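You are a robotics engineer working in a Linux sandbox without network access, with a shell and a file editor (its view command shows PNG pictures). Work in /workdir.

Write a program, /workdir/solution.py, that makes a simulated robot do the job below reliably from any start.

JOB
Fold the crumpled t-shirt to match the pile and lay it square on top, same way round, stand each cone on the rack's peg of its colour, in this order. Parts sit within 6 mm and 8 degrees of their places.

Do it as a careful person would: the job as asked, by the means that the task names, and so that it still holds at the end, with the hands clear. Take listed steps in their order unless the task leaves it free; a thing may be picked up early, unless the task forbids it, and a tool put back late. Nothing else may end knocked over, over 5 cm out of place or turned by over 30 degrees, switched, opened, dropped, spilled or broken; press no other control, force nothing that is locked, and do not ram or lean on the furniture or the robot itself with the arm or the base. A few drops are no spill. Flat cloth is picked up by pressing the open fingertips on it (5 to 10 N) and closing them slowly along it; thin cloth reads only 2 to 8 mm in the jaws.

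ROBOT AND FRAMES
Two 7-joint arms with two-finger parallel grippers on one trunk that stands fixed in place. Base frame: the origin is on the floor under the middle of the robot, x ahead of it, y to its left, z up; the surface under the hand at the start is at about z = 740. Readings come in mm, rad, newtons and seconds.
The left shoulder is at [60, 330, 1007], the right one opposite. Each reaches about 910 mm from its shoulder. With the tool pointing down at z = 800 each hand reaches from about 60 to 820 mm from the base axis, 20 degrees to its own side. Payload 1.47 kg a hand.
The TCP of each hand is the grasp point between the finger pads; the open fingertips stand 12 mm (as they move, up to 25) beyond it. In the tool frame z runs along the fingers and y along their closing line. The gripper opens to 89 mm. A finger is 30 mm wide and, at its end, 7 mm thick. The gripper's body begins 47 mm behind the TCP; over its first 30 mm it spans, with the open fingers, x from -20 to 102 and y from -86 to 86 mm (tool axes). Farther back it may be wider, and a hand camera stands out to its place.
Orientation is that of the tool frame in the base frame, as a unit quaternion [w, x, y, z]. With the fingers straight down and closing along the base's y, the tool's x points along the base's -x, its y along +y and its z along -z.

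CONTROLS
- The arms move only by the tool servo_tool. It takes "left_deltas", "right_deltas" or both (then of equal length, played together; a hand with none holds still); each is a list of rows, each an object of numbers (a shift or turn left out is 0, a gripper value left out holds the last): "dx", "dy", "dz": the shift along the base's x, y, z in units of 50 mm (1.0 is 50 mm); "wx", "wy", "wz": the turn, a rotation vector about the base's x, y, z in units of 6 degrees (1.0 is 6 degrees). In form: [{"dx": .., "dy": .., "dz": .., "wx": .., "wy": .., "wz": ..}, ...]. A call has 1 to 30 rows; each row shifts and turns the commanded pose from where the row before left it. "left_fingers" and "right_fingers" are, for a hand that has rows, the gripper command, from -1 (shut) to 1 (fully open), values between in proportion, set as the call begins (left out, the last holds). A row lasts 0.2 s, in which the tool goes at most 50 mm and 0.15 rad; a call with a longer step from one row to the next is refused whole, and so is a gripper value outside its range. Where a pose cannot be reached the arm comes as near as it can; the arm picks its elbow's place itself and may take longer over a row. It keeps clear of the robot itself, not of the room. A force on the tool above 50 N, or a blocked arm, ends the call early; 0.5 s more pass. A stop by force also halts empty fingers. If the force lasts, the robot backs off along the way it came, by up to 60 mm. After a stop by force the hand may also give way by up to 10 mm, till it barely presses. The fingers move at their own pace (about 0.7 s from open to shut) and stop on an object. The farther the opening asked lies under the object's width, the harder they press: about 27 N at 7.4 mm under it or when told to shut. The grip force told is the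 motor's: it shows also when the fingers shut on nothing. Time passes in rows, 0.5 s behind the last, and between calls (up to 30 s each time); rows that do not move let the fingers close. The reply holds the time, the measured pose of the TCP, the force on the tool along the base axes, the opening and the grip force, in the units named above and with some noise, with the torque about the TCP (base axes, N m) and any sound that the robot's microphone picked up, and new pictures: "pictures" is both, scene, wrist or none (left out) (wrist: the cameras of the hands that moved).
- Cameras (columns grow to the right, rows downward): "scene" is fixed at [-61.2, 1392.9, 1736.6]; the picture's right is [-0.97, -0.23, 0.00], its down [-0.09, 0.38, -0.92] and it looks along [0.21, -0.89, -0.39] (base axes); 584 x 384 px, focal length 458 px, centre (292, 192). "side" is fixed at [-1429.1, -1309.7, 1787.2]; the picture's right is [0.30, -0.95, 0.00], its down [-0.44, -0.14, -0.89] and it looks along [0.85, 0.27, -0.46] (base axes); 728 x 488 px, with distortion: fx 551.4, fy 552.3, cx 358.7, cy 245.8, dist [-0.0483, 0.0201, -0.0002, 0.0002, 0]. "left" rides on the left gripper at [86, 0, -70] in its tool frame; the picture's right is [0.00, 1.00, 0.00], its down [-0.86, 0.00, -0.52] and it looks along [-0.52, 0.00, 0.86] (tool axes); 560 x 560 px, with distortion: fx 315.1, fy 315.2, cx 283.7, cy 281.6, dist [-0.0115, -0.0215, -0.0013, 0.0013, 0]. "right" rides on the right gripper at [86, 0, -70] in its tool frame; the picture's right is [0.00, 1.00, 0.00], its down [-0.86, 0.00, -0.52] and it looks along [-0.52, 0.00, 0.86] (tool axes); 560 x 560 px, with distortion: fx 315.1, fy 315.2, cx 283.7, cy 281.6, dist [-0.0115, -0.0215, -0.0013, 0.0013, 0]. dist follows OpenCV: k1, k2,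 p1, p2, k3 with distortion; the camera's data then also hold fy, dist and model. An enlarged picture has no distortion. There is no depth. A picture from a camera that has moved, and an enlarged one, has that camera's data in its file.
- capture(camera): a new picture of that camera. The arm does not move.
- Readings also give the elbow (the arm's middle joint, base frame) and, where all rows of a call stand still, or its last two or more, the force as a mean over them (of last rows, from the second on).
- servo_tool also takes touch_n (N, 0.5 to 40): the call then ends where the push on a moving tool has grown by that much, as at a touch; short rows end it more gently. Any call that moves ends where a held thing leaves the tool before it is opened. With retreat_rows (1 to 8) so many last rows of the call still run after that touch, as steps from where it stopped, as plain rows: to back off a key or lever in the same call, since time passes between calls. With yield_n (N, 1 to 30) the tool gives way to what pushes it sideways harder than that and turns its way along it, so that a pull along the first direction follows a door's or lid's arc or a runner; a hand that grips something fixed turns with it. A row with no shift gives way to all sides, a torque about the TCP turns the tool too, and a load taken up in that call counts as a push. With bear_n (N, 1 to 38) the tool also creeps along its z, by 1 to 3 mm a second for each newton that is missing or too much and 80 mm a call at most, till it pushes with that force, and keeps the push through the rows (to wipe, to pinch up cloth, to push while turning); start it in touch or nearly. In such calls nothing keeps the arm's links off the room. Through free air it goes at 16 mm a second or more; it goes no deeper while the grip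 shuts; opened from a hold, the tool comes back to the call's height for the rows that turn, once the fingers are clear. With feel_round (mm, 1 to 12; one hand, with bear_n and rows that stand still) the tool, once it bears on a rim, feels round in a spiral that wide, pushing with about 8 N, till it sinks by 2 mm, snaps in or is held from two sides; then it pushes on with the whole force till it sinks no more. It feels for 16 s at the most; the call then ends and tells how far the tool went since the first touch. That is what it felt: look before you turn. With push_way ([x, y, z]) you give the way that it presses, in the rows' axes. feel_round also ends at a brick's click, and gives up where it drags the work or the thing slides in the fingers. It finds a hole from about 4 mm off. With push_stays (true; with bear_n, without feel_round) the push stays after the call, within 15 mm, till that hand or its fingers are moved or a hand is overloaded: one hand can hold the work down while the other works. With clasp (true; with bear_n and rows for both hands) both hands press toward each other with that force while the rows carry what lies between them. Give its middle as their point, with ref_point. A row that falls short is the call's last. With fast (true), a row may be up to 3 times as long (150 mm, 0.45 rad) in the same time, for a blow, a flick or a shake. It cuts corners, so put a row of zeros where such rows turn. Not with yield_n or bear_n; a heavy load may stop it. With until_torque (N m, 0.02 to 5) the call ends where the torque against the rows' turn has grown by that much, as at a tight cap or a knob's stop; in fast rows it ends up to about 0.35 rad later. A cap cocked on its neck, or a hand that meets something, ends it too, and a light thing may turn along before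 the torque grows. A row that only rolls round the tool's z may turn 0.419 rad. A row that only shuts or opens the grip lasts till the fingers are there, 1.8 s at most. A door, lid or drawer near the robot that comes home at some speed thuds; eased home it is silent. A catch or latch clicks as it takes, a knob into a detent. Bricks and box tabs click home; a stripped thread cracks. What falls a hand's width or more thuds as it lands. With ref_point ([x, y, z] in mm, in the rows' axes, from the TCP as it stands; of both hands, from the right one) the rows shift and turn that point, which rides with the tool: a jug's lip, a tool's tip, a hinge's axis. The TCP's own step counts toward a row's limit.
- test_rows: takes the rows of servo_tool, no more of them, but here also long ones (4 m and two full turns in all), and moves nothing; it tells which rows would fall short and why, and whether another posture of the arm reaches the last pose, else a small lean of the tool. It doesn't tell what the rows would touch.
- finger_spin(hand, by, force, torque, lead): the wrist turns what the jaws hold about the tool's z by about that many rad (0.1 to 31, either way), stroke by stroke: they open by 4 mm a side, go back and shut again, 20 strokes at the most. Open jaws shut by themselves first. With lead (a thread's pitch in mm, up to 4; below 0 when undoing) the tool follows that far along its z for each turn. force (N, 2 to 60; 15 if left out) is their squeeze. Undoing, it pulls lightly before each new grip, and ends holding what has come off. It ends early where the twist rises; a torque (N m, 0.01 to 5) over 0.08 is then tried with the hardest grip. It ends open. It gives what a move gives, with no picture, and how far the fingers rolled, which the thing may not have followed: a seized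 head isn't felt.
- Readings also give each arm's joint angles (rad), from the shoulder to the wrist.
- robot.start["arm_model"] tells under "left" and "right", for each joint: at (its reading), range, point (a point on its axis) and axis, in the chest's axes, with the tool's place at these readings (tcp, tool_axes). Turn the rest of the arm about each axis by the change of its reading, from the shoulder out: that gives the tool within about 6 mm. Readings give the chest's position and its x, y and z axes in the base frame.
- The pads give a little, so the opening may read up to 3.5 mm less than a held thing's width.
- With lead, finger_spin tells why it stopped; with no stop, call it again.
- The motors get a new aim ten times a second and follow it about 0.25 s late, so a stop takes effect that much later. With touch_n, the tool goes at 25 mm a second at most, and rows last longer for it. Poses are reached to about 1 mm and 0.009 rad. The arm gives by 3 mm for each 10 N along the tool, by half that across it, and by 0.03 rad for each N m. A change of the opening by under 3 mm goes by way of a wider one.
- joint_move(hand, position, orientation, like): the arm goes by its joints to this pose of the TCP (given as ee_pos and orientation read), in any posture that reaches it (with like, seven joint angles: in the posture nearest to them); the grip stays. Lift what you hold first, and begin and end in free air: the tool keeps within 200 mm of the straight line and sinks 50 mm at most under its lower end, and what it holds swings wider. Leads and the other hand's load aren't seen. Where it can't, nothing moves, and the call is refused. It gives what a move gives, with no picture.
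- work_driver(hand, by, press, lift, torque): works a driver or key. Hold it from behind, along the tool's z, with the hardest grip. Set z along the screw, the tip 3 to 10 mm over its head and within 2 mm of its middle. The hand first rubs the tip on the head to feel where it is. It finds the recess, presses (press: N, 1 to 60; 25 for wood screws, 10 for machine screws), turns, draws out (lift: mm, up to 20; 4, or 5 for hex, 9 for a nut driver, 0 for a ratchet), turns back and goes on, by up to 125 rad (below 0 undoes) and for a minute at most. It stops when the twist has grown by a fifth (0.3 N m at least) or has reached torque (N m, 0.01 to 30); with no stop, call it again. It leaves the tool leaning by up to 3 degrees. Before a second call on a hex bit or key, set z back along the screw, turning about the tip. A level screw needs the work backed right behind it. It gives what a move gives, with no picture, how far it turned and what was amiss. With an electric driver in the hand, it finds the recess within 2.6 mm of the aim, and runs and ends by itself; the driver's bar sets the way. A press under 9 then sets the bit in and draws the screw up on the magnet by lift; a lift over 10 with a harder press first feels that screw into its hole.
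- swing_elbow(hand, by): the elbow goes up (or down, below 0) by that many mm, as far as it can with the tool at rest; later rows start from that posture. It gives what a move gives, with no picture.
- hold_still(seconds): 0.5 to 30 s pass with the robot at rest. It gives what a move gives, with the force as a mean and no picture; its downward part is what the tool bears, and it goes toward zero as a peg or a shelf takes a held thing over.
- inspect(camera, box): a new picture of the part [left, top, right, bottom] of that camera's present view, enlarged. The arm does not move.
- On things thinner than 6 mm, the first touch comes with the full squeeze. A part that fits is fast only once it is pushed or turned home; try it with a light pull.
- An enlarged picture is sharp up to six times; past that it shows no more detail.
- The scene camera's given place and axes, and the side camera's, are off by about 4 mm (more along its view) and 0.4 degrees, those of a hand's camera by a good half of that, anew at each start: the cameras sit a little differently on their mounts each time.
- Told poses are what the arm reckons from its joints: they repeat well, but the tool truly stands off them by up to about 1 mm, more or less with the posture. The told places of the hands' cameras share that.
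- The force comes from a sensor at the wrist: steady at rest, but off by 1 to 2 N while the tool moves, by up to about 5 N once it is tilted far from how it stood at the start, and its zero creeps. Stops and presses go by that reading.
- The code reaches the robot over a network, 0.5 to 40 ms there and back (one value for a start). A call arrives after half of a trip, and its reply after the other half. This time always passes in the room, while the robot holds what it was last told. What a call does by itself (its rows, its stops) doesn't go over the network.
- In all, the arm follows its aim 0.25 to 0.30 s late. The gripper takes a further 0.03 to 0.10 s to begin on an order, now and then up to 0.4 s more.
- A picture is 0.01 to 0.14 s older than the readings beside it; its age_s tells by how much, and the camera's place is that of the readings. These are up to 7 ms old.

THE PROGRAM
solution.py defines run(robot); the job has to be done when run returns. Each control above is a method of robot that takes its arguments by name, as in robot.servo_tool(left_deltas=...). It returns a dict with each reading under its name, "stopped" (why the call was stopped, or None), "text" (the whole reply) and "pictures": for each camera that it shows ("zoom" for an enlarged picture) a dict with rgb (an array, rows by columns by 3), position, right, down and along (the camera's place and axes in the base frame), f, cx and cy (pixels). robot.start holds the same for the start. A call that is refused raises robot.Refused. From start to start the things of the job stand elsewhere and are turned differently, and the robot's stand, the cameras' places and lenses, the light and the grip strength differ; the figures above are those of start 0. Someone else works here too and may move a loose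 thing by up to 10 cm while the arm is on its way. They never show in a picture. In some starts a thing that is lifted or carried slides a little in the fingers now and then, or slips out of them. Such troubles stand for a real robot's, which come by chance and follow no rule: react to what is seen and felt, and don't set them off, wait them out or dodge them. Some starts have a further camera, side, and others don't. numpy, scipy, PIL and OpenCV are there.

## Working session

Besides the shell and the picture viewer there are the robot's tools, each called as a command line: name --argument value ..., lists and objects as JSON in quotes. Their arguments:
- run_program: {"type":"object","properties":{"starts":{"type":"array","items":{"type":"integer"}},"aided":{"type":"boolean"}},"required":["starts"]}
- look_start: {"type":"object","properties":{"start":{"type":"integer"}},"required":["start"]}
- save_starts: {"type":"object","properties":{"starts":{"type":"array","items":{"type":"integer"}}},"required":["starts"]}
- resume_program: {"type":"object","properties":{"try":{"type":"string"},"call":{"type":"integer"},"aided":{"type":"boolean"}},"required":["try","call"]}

Start 0 reads:
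time: 0.0
left_ee_pos: [438.1, 149.1, 1014.6]
left_orientation: [0.0, -0.001, 1.0, 0.0]
left_ft_force: [0.0, 0.0, 0.0]
left_moment: [0.0, 0.0, 0.0]
left_gripper_width: 88.8
left_gripper_force: 0.0
left_joint angles: [0.696, -0.201, -0.229, 2.112, -0.049, 1.225, -2.653]
left_elbow: [60.8, 345.2, 1304.0]
right_ee_pos: [403.4, -226.6, 1066.9]
right_orientation: [0.001, -0.001, 1.0, 0.0]
right_ft_force: [0.0, 0.0, 0.0]
right_moment: [0.0, 0.0, 0.0]
right_gripper_width: 88.8
right_gripper_force: 0.1
right_joint angles: [1.346, -0.641, -0.768, 2.131, -0.429, 1.508, -2.428]
right_elbow: [62.8, -479.0, 1265.1]
chest position: [0.2, -0.0, 1007.1]
chest axes: [[1.0, 0.0004, 0.0], [-0.0004, 1.0, 0.0], [0.0, 0.0, 1.0]]
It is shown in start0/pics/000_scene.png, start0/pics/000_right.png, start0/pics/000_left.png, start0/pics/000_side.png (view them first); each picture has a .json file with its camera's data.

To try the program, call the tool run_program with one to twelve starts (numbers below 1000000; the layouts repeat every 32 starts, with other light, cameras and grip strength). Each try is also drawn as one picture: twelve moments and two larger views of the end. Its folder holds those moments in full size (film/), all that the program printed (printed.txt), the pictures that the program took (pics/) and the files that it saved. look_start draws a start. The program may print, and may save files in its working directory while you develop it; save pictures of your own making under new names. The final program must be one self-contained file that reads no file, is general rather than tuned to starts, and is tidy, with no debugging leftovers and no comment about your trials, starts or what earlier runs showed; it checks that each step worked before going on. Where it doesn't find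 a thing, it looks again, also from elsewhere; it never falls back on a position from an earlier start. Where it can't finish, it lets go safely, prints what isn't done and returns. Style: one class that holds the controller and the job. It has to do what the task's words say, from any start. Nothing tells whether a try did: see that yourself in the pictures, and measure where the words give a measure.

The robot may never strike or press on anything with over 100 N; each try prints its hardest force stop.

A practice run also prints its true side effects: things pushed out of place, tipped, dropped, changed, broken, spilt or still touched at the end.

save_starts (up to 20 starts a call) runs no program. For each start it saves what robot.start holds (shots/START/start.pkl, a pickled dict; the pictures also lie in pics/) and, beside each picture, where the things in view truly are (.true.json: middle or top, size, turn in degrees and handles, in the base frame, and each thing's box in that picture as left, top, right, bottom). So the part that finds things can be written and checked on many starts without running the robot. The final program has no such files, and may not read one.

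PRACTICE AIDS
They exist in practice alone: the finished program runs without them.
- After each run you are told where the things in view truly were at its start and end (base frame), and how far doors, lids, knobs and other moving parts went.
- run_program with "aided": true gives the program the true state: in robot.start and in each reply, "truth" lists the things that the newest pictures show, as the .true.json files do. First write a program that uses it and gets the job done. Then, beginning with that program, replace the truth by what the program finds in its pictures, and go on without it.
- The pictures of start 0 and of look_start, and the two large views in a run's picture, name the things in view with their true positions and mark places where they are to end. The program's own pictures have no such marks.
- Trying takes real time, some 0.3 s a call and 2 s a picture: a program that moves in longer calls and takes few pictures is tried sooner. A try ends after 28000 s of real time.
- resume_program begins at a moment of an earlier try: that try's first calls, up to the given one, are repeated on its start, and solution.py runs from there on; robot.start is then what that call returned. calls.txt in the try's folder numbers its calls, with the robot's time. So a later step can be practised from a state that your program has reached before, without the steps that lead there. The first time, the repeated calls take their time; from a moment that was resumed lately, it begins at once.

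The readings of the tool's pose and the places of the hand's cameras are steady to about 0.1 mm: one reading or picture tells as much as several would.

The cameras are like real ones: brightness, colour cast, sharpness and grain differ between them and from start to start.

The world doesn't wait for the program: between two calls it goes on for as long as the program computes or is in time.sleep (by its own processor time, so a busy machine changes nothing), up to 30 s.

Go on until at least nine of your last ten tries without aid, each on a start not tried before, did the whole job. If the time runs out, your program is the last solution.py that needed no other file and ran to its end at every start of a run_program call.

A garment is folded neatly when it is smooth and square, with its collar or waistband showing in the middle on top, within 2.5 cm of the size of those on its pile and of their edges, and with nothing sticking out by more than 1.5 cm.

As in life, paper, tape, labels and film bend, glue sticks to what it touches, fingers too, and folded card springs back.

```bash
cd /workdir; ls -laR . | head -50; cat start0/pics/*.json | head -150; nproc; free -g; python3 -V
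```

```text
.:
total 16
drwxr-xr-x  4 agent agent 4096 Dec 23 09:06 .
drwxr-xr-x 22 root  root  4096 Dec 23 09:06 ..
drwxr-xr-x  2 agent agent 4096 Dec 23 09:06 pics
drwxr-xr-x  3 agent agent 4096 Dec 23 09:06 start0

./pics:
total 8
drwxr-xr-x 2 agent agent 4096 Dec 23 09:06 .
drwxr-xr-x 4 agent agent 4096 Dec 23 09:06 ..

./start0:
total 12
drwxr-xr-x 3 agent agent 4096 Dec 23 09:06 .
drwxr-xr-x 4 agent agent 4096 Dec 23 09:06 ..
drwxr-xr-x 2 agent agent 4096 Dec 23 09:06 pics

./start0/pics:
total 1460
drwxr-xr-x 2 agent agent   4096 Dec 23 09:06 .
drwxr-xr-x 3 agent agent   4096 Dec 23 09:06 ..
-rw-r--r-- 1 agent agent    274 Jan  1  1970 000_left.json
-rw-r--r-- 1 agent agent 349593 Jan  1  1970 000_left.png
-rw-r--r-- 1 agent agent    276 Jan  1  1970 000_right.json
-rw-r--r-- 1 agent agent 320398 Jan  1  1970 000_right.png
-rw-r--r-- 1 agent agent    198 Jan  1  1970 000_scene.json
-rw-r--r-- 1 agent agent 372374 Jan  1  1970 000_scene.png
-rw-r--r-- 1 agent agent    278 Jan  1  1970 000_side.json
-rw-r--r-- 1 agent agent 420633 Jan  1  1970 000_side.png
{"position": [351.8, 149.3, 1083.9], "right": [-0.0008, 1.0, -0.001], "down": [0.8551, 0.0013, 0.5185], "along": [0.5186, -0.0005, -0.8551], "f": 315.1, "cx": 283.7, "cy": 281.6, "fy": 315.2, "dist": [-0.0115, -0.0215, -0.0013, 0.0013, 0], "model": "radial", "age_s": 0.013}{"position": [316.8, -226.8, 1137.0], "right": [-0.0006, 1.0, -0.0012], "down": [0.8548, 0.0011, 0.5188], "along": [0.5188, -0.0007, -0.8548], "f": 315.1, "cx": 283.7, "cy": 281.6, "fy": 315.2, "dist": [-0.0115, -0.0215, -0.0013, 0.0013, 0], "model": "radial", "age_s": 0.032}{"position": [-61.2, 1392.9, 1736.6], "right": [-0.9732, -0.2301, 0.0], "down": [-0.0909, 0.3843, -0.9187], "along": [0.2114, -0.8941, -0.3949], "f": 457.9, "cx": 292.0, "cy":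 192.0, "age_s": 0.038}{"position": [-1429.1, -1309.7, 1787.2], "right": [0.3001, -0.9539, 0.0], "down": [-0.4398, -0.1383, -0.8874], "along": [0.8465, 0.2663, -0.461], "f": 551.4, "cx": 358.7, "cy": 245.8, "fy": 552.3, "dist": [-0.0483, 0.0201, -0.0002, 0.0002, 0], "model": "radial", "age_s": 0.052}2
               total        used        free      shared  buff/cache   available
Mem:               3           0           3           0           0           3
Swap:              0           0           0
Python 3.13.15
```

View /workdir/start0/pics/000_scene.png

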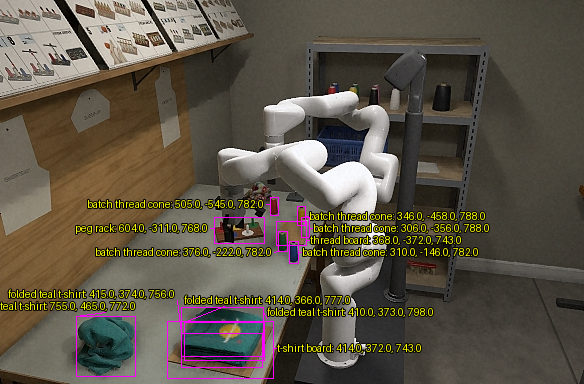

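View /workdir/start0/pics/000_right.png

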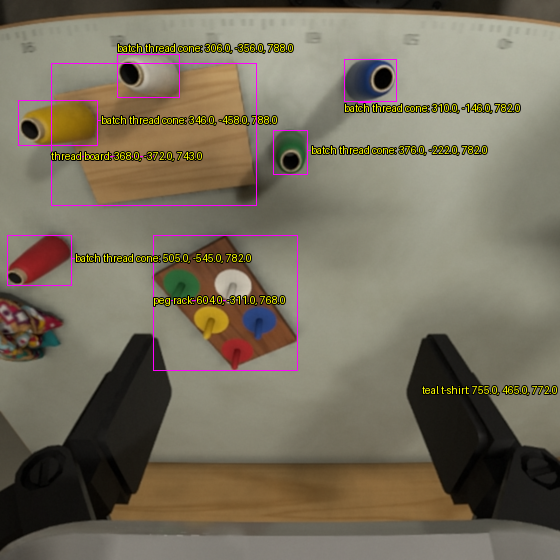

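View /workdir/start0/pics/000_left.png

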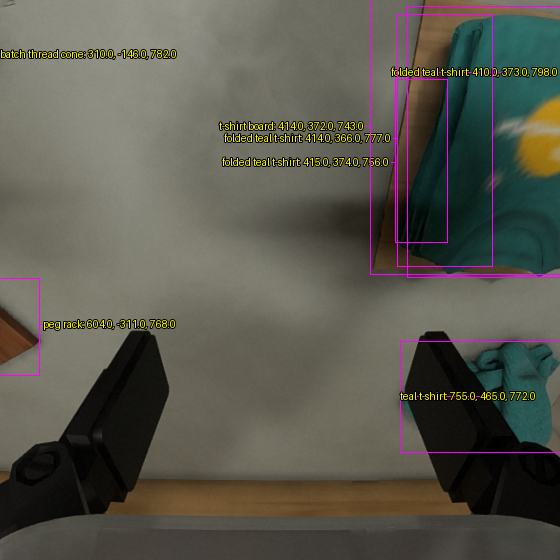

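View /workdir/start0/pics/000_side.png

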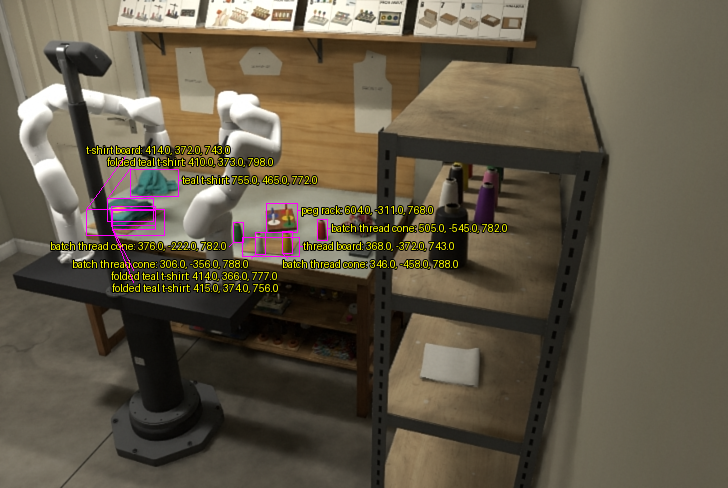

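save_starts --starts '[0,1,2,3,4,5,6,7,8,9,10,11,12,13,14,15]'

```text
shots/0: start.pkl, pics/000_scene.true.json, pics/000_right.true.json, pics/000_left.true.json, pics/000_side.true.json
shots/1: start.pkl, pics/000_scene.true.json, pics/000_right.true.json, pics/000_left.true.json, pics/000_side.true.json
shots/2: start.pkl, pics/000_scene.true.json, pics/000_right.true.json, pics/000_left.true.json, pics/000_side.true.json
shots/3: start.pkl, pics/000_scene.true.json, pics/000_right.true.json, pics/000_left.true.json, pics/000_side.true.json
shots/4: start.pkl, pics/000_scene.true.json, pics/000_right.true.json, pics/000_left.true.json, pics/000_side.true.json
shots/5: start.pkl, pics/000_scene.true.json, pics/000_right.true.json, pics/000_left.true.json, pics/000_side.true.json
shots/6: start.pkl, pics/000_scene.true.json, pics/000_right.true.json, pics/000_left.true.json, pics/000_side.true.json
shots/7: start.pkl, pics/000_scene.true.json, pics/000_right.true.json, pics/000_left.true.json, pics/000_side.true.json
shots/8: start.pkl, pics/000_scene.true.json, pics/000_right.true.json, pics/000_left.true.json, pics/000_side.true.json
shots/9: start.pkl, pics/000_scene.true.json, pics/000_right.true.json, pics/000_left.true.json, pics/000_side.true.json
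shots/10: start.pkl, pics/000_scene.true.json, pics/000_right.true.json, pics/000_left.true.json, pics/000_side.true.json
shots/11: start.pkl, pics/000_scene.true.json, pics/000_right.true.json, pics/000_left.true.json, pics/000_side.true.json
shots/12: start.pkl, pics/000_scene.true.json, pics/000_right.true.json, pics/000_left.true.json, pics/000_side.true.json
shots/13: start.pkl, pics/000_scene.true.json, pics/000_right.true.json, pics/000_left.true.json, pics/000_side.true.json
shots/14: start.pkl, pics/000_scene.true.json, pics/000_right.true.json, pics/000_left.true.json, pics/000_side.true.json
shots/15: start.pkl, pics/000_scene.true.json, pics/000_right.true.json, pics/000_left.true.json, pics/000_side.true.json
```

look_start --start 1

```text
time: 0.0
left_ee_pos: [435.9, 154.7, 1034.7]
left_orientation: [0.0, -0.001, 1.0, 0.0]
left_ft_force: [0.0, 0.0, 0.0]
left_moment: [0.0, 0.0, 0.0]
left_gripper_width: 88.9
left_gripper_force: 0.0
left_joint angles: [0.698, -0.223, -0.236, 2.075, -0.054, 1.283, -2.658]
left_elbow: [56.0, 349.1, 1303.8]
right_ee_pos: [431.3, -235.9, 1019.4]
right_orientation: [0.0, -0.001, 1.0, 0.0]
right_ft_force: [0.0, 0.0, 0.0]
right_moment: [0.0, 0.0, 0.0]
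right_gripper_width: 88.9
right_gripper_force: 0.0
right_joint angles: [1.621, -0.801, -1.012, 2.166, -0.658, 1.496, -2.302]
right_elbow: [113.9, -518.9, 1230.9]
chest position: [-0.1, 0.0, 1007.0]
chest axes: [[1.0, 0.0004, 0.0], [-0.0004, 1.0, 0.0], [0.0, 0.0, 1.0]]
pictures: runs/002_start1/pics/000_scene.png, runs/002_start1/pics/000_right.png, runs/002_start1/pics/000_left.png, runs/002_start1/pics/000_side.png
```

save_starts --starts '[16,17,18,19,20,21,22,23,24,25,26,27,28,29,30,31]'

```text
shots/16: start.pkl, pics/000_scene.true.json, pics/000_right.true.json, pics/000_left.true.json, pics/000_side.true.json
shots/17: start.pkl, pics/000_scene.true.json, pics/000_right.true.json, pics/000_left.true.json, pics/000_side.true.json
shots/18: start.pkl, pics/000_scene.true.json, pics/000_right.true.json, pics/000_left.true.json, pics/000_side.true.json
shots/19: start.pkl, pics/000_scene.true.json, pics/000_right.true.json, pics/000_left.true.json, pics/000_side.true.json
shots/20: start.pkl, pics/000_scene.true.json, pics/000_right.true.json, pics/000_left.true.json, pics/000_side.true.json
shots/21: start.pkl, pics/000_scene.true.json, pics/000_right.true.json, pics/000_left.true.json, pics/000_side.true.json
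shots/22: start.pkl, pics/000_scene.true.json, pics/000_right.true.json, pics/000_left.true.json, pics/000_side.true.json
shots/23: start.pkl, pics/000_scene.true.json, pics/000_right.true.json, pics/000_left.true.json, pics/000_side.true.json
shots/24: start.pkl, pics/000_scene.true.json, pics/000_right.true.json, pics/000_left.true.json, pics/000_side.true.json
shots/25: start.pkl, pics/000_scene.true.json, pics/000_right.true.json, pics/000_left.true.json, pics/000_side.true.json
shots/26: start.pkl, pics/000_scene.true.json, pics/000_right.true.json, pics/000_left.true.json, pics/000_side.true.json
shots/27: start.pkl, pics/000_scene.true.json, pics/000_right.true.json, pics/000_left.true.json, pics/000_side.true.json
shots/28: start.pkl, pics/000_scene.true.json, pics/000_right.true.json, pics/000_left.true.json, pics/000_side.true.json
shots/29: start.pkl, pics/000_scene.true.json, pics/000_right.true.json, pics/000_left.true.json, pics/000_side.true.json
shots/30: start.pkl, pics/000_scene.true.json, pics/000_right.true.json, pics/000_left.true.json, pics/000_side.true.json
shots/31: start.pkl, pics/000_scene.true.json, pics/000_right.true.json, pics/000_left.true.json, pics/000_side.true.json
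```

```bash
cd /workdir; cat shots/0/pics/000_scene.true.json; echo; python3 -c "
import pickle
d=pickle.load(open('shots/0/start.pkl','rb'))
for k,v in d.items():
    if k=='pictures':
        for c,p in v.items(): print(c,{a:(b if a!='rgb' else b.shape) for a,b in p.items()})
    else: print(k,v)
"; pip list 2>/dev/null
```

```text
{"time_s": 0.0, "things": [{"name": "teal t-shirt", "centre": [755.0, 465.0, 772.0], "corners": [[665.0, 533.0, 744.0], [781.0, 340.0, 748.0], [845.0, 404.0, 742.0], [703.0, 575.0, 743.0]], "top_z": 851.0, "own_corners": [[677.0, 475.0, 741.0], [749.0, 470.0, 741.0], [786.0, 359.0, 741.0], [715.0, 550.0, 741.0]], "lies_open": 0.21, "neck": [834.0, 428.0, 745.0], "box": [76, 316, 135, 376]}, {"name": "peg rack", "centre": [604.0, -311.0, 768.0], "size": [205.0, 125.0, 56.0], "yaw": -151.0, "tilt": 0, "foot_top_z": [740.0, 796.0], "box": [214, 217, 264, 243]}, {"name": "batch thread cone", "centre": [505.0, -545.0, 782.0], "size": [42.0, 42.0, 85.0], "yaw": -40.0, "tilt": 0, "foot_top_z": [740.0, 825.0], "box": [270, 197, 278, 215]}, {"name": "batch thread cone", "centre": [346.0, -458.0, 788.0], "size": [41.0, 41.0, 85.0], "yaw": 17.0, "tilt": 0, "foot_top_z": [746.0, 831.0], "box": [297, 206, 305, 225]}, {"name": "batch thread cone", "centre": [376.0, -222.0, 782.0], "size": [39.0, 39.0, 85.0], "yaw": 9.0, "tilt": 0, "foot_top_z": [740.0, 825.0], "box": [278, 231, 287, 251]}, {"name": "batch thread cone", "centre": [310.0, -146.0, 782.0], "size": [38.0, 38.0, 85.0], "yaw": -31.0, "tilt": 0, "foot_top_z": [740.0, 825.0], "box": [289, 241, 298, 263]}, {"name": "batch thread cone", "centre": [306.0, -356.0, 788.0], "size": [36.0, 36.0, 85.0], "yaw": -132.0, "tilt": 0, "foot_top_z": [746.0, 831.0], "box": [301, 217, 309, 237]}, {"name": "folded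 teal t-shirt", "centre": [410.0, 373.0, 798.0], "size": [189.0, 229.0, 21.0], "yaw": -91.0, "tilt": 0, "foot_top_z": [787.0, 808.0], "box": [181, 307, 263, 356]}, {"name": "folded teal t-shirt", "centre": [414.0, 366.0, 777.0], "size": [189.0, 229.0, 21.0], "yaw": -90.0, "tilt": 0, "foot_top_z": [764.0, 789.0], "box": [184, 322, 264, 360]}, {"name": "folded teal t-shirt", "centre": [415.0, 374.0, 756.0], "size": [189.0, 229.0, 21.0], "yaw": -93.0, "tilt": 0, "foot_top_z": [746.0, 767.0], "box": [181, 333, 262, 367]}, {"name": "t-shirt board", "centre": [414.0, 372.0, 743.0], "size": [220.0, 260.0, 6.0], "yaw": -92.0, "tilt": 0, "foot_top_z": [740.0, 746.0], "box": [167, 321, 273, 378]}, {"name": "thread board", "centre": [368.0, -372.0, 743.0], "size": [205.0, 125.0, 6.0], "yaw": -83.0, "tilt": 0, "foot_top_z": [740.0, 746.0], "box": [276, 221, 306, 245]}]}
stopped None
text time: 0.0
left_ee_pos: [438.1, 149.1, 1014.6]
left_orientation: [0.0, -0.001, 1.0, 0.0]
left_ft_force: [0.0, 0.0, 0.0]
left_moment: [0.0, 0.0, 0.0]
left_gripper_width: 88.8
left_gripper_force: 0.0
left_joint angles: [0.696, -0.201, -0.229, 2.112, -0.049, 1.225, -2.653]
left_elbow: [60.8, 345.2, 1304.0]
right_ee_pos: [403.4, -226.6, 1066.9]
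right_orientation: [0.001, -0.001, 1.0, 0.0]
right_ft_force: [0.0, 0.0, 0.0]
right_moment: [0.0, 0.0, 0.0]
right_gripper_width: 88.8
right_gripper_force: 0.1
right_joint angles: [1.346, -0.641, -0.768, 2.131, -0.429, 1.508, -2.428]
right_elbow: [62.8, -479.0, 1265.1]
chest position: [0.2, -0.0, 1007.1]
chest axes: [[1.0, 0.0004, 0.0], [-0.0004, 1.0, 0.0], [0.0, 0.0, 1.0]]
time 0.0
left_ee_pos [438.1, 149.1, 1014.6]
left_orientation [0.0, -0.001, 1.0, 0.0]
left_ft_force [0.0, 0.0, 0.0]
left_moment [0.0, 0.0, 0.0]
left_gripper_width 88.8
left_gripper_force 0.0
left_joint angles [0.696, -0.201, -0.229, 2.112, -0.049, 1.225, -2.653]
left_elbow [60.8, 345.2, 1304.0]
right_ee_pos [403.4, -226.6, 1066.9]
right_orientation [0.001, -0.001, 1.0, 0.0]
right_ft_force [0.0, 0.0, 0.0]
right_moment [0.0, 0.0, 0.0]
right_gripper_width 88.8
right_gripper_force 0.1
right_joint angles [1.346, -0.641, -0.768, 2.131, -0.429, 1.508, -2.428]
right_elbow [62.8, -479.0, 1265.1]
chest position [0.2, -0.0, 1007.1]
chest axes [[1.0, 0.0004, 0.0], [-0.0004, 1.0, 0.0], [0.0, 0.0, 1.0]]
scene {'position': array([ -61.2, 1392.9, 1736.6]), 'right': array([-0.9732, -0.2301,  0.    ]), 'down': array([-0.0909,  0.3843, -0.9187]), 'along': array([ 0.2114, -0.8941, -0.3949]), 'f': 457.9, 'cx': 292.0, 'cy': 192.0, 'age_s': 0.038, 'rgb': (384, 584, 3)}
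right {'position': array([ 316.8, -226.8, 1137. ]), 'right': array([-6.0e-04,  1.0e+00, -1.2e-03]), 'down': array([0.8548, 0.0011, 0.5188]), 'along': array([ 5.188e-01, -7.000e-04, -8.548e-01]), 'f': 315.1, 'cx': 283.7, 'cy': 281.6, 'fy': 315.2, 'dist': array([-0.0115, -0.0215, -0.0013,  0.0013,  0.    ]), 'model': 'radial', 'age_s': 0.032, 'rgb': (560, 560, 3)}
left {'position': array([ 351.8,  149.3, 1083.9]), 'right': array([-8.e-04,  1.e+00, -1.e-03]), 'down': array([0.8551, 0.0013, 0.5185]), 'along': array([ 5.186e-01, -5.000e-04, -8.551e-01]), 'f': 315.1, 'cx': 283.7, 'cy': 281.6, 'fy': 315.2, 'dist': array([-0.0115, -0.0215, -0.0013,  0.0013,  0.    ]), 'model': 'radial', 'age_s': 0.013, 'rgb': (560, 560, 3)}
side {'position': array([-1429.1, -1309.7,  1787.2]), 'right': array([ 0.3001, -0.9539,  0.    ]), 'down': array([-0.4398, -0.1383, -0.8874]), 'along': array([ 0.8465,  0.2663, -0.461 ]), 'f': 551.4, 'cx': 358.7, 'cy': 245.8, 'fy': 552.3, 'dist': array([-0.0483,  0.0201, -0.0002,  0.0002,  0.    ]), 'model': 'radial', 'age_s': 0.052, 'rgb': (488, 728, 3)}
arm_model {'left': {'at': [0.69569, -0.20089, -0.22916, 2.11185, -0.04835, 1.22522, -2.6536], 'range': [[-3.05433, 3.05433], [-2.02458, 2.05949], [-3.05433, 3.05433], [-0.05236, 3.15905], [-3.05433, 3.05433], [-1.65806, 3.10669], [-3.05433, 3.05433]], 'point': [[60.0, 330.0, 0.0], [60.0, 330.0, 0.0], [15.1, 367.5, 287.1], [61.2, 344.5, 297.3], [370.9, 184.6, 254.3], [370.9, 184.6, 254.3], [438.1, 149.0, 157.4]], 'axis': [[0.0, 0.0, -1.0], [0.6409, 0.7676, 0.0], [0.1532, -0.1279, -0.9799], [0.4533, 0.8902, -0.0453], [-0.8315, 0.4407, 0.3381], [0.4683, 0.8836, 0.0001], [-0.0007, 0.0002, 1.0]], 'slides': [False, False, False, False, False, False, False], 'tcp': [438.2, 149.0, 7.6], 'tool_axes': [[-1.0, -0.0005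, -0.0007], [-0.0005, 1.0, -0.0002], [0.0007, -0.0002, -1.0]]}, 'right': {'at': [1.3453, -0.64036, -0.7676, 2.13105, -0.42953, 1.50849, -2.42705], 'range': [[-3.05433, 3.05433], [-2.02458, 2.05949], [-3.05433, 3.05433], [-0.05236, 3.15905], [-3.05433, 3.05433], [-1.65806, 3.10669], [-3.05433, 3.05433]], 'point': [[60.0, -330.0, 0.0], [60.0, -330.0, 0.0], [20.9, -500.6, 235.0], [63.2, -479.2, 257.5], [345.7, -276.6, 306.7], [345.7, -276.6, 306.7], [403.2, -226.8, 209.7]], 'axis': [[0.0, 0.0, 1.0], [-0.9747, 0.2235, 0.0], [-0.1335, -0.5823, 0.8019], [-0.5769, 0.7036, 0.4149], [0.7536, 0.6544, -0.0619], [-0.6557, 0.755, -0.0009], [0.001, -0.0004, -1.0]], 'slides': [False, False, False, False, False, False, False], 'tcp': [403.3, -226.8, 59.9], 'tool_axes': [[-1.0, -0.0005, -0.001], [-0.0005, 1.0, -0.0004], [0.001, -0.0004, -1.0]]}}
```

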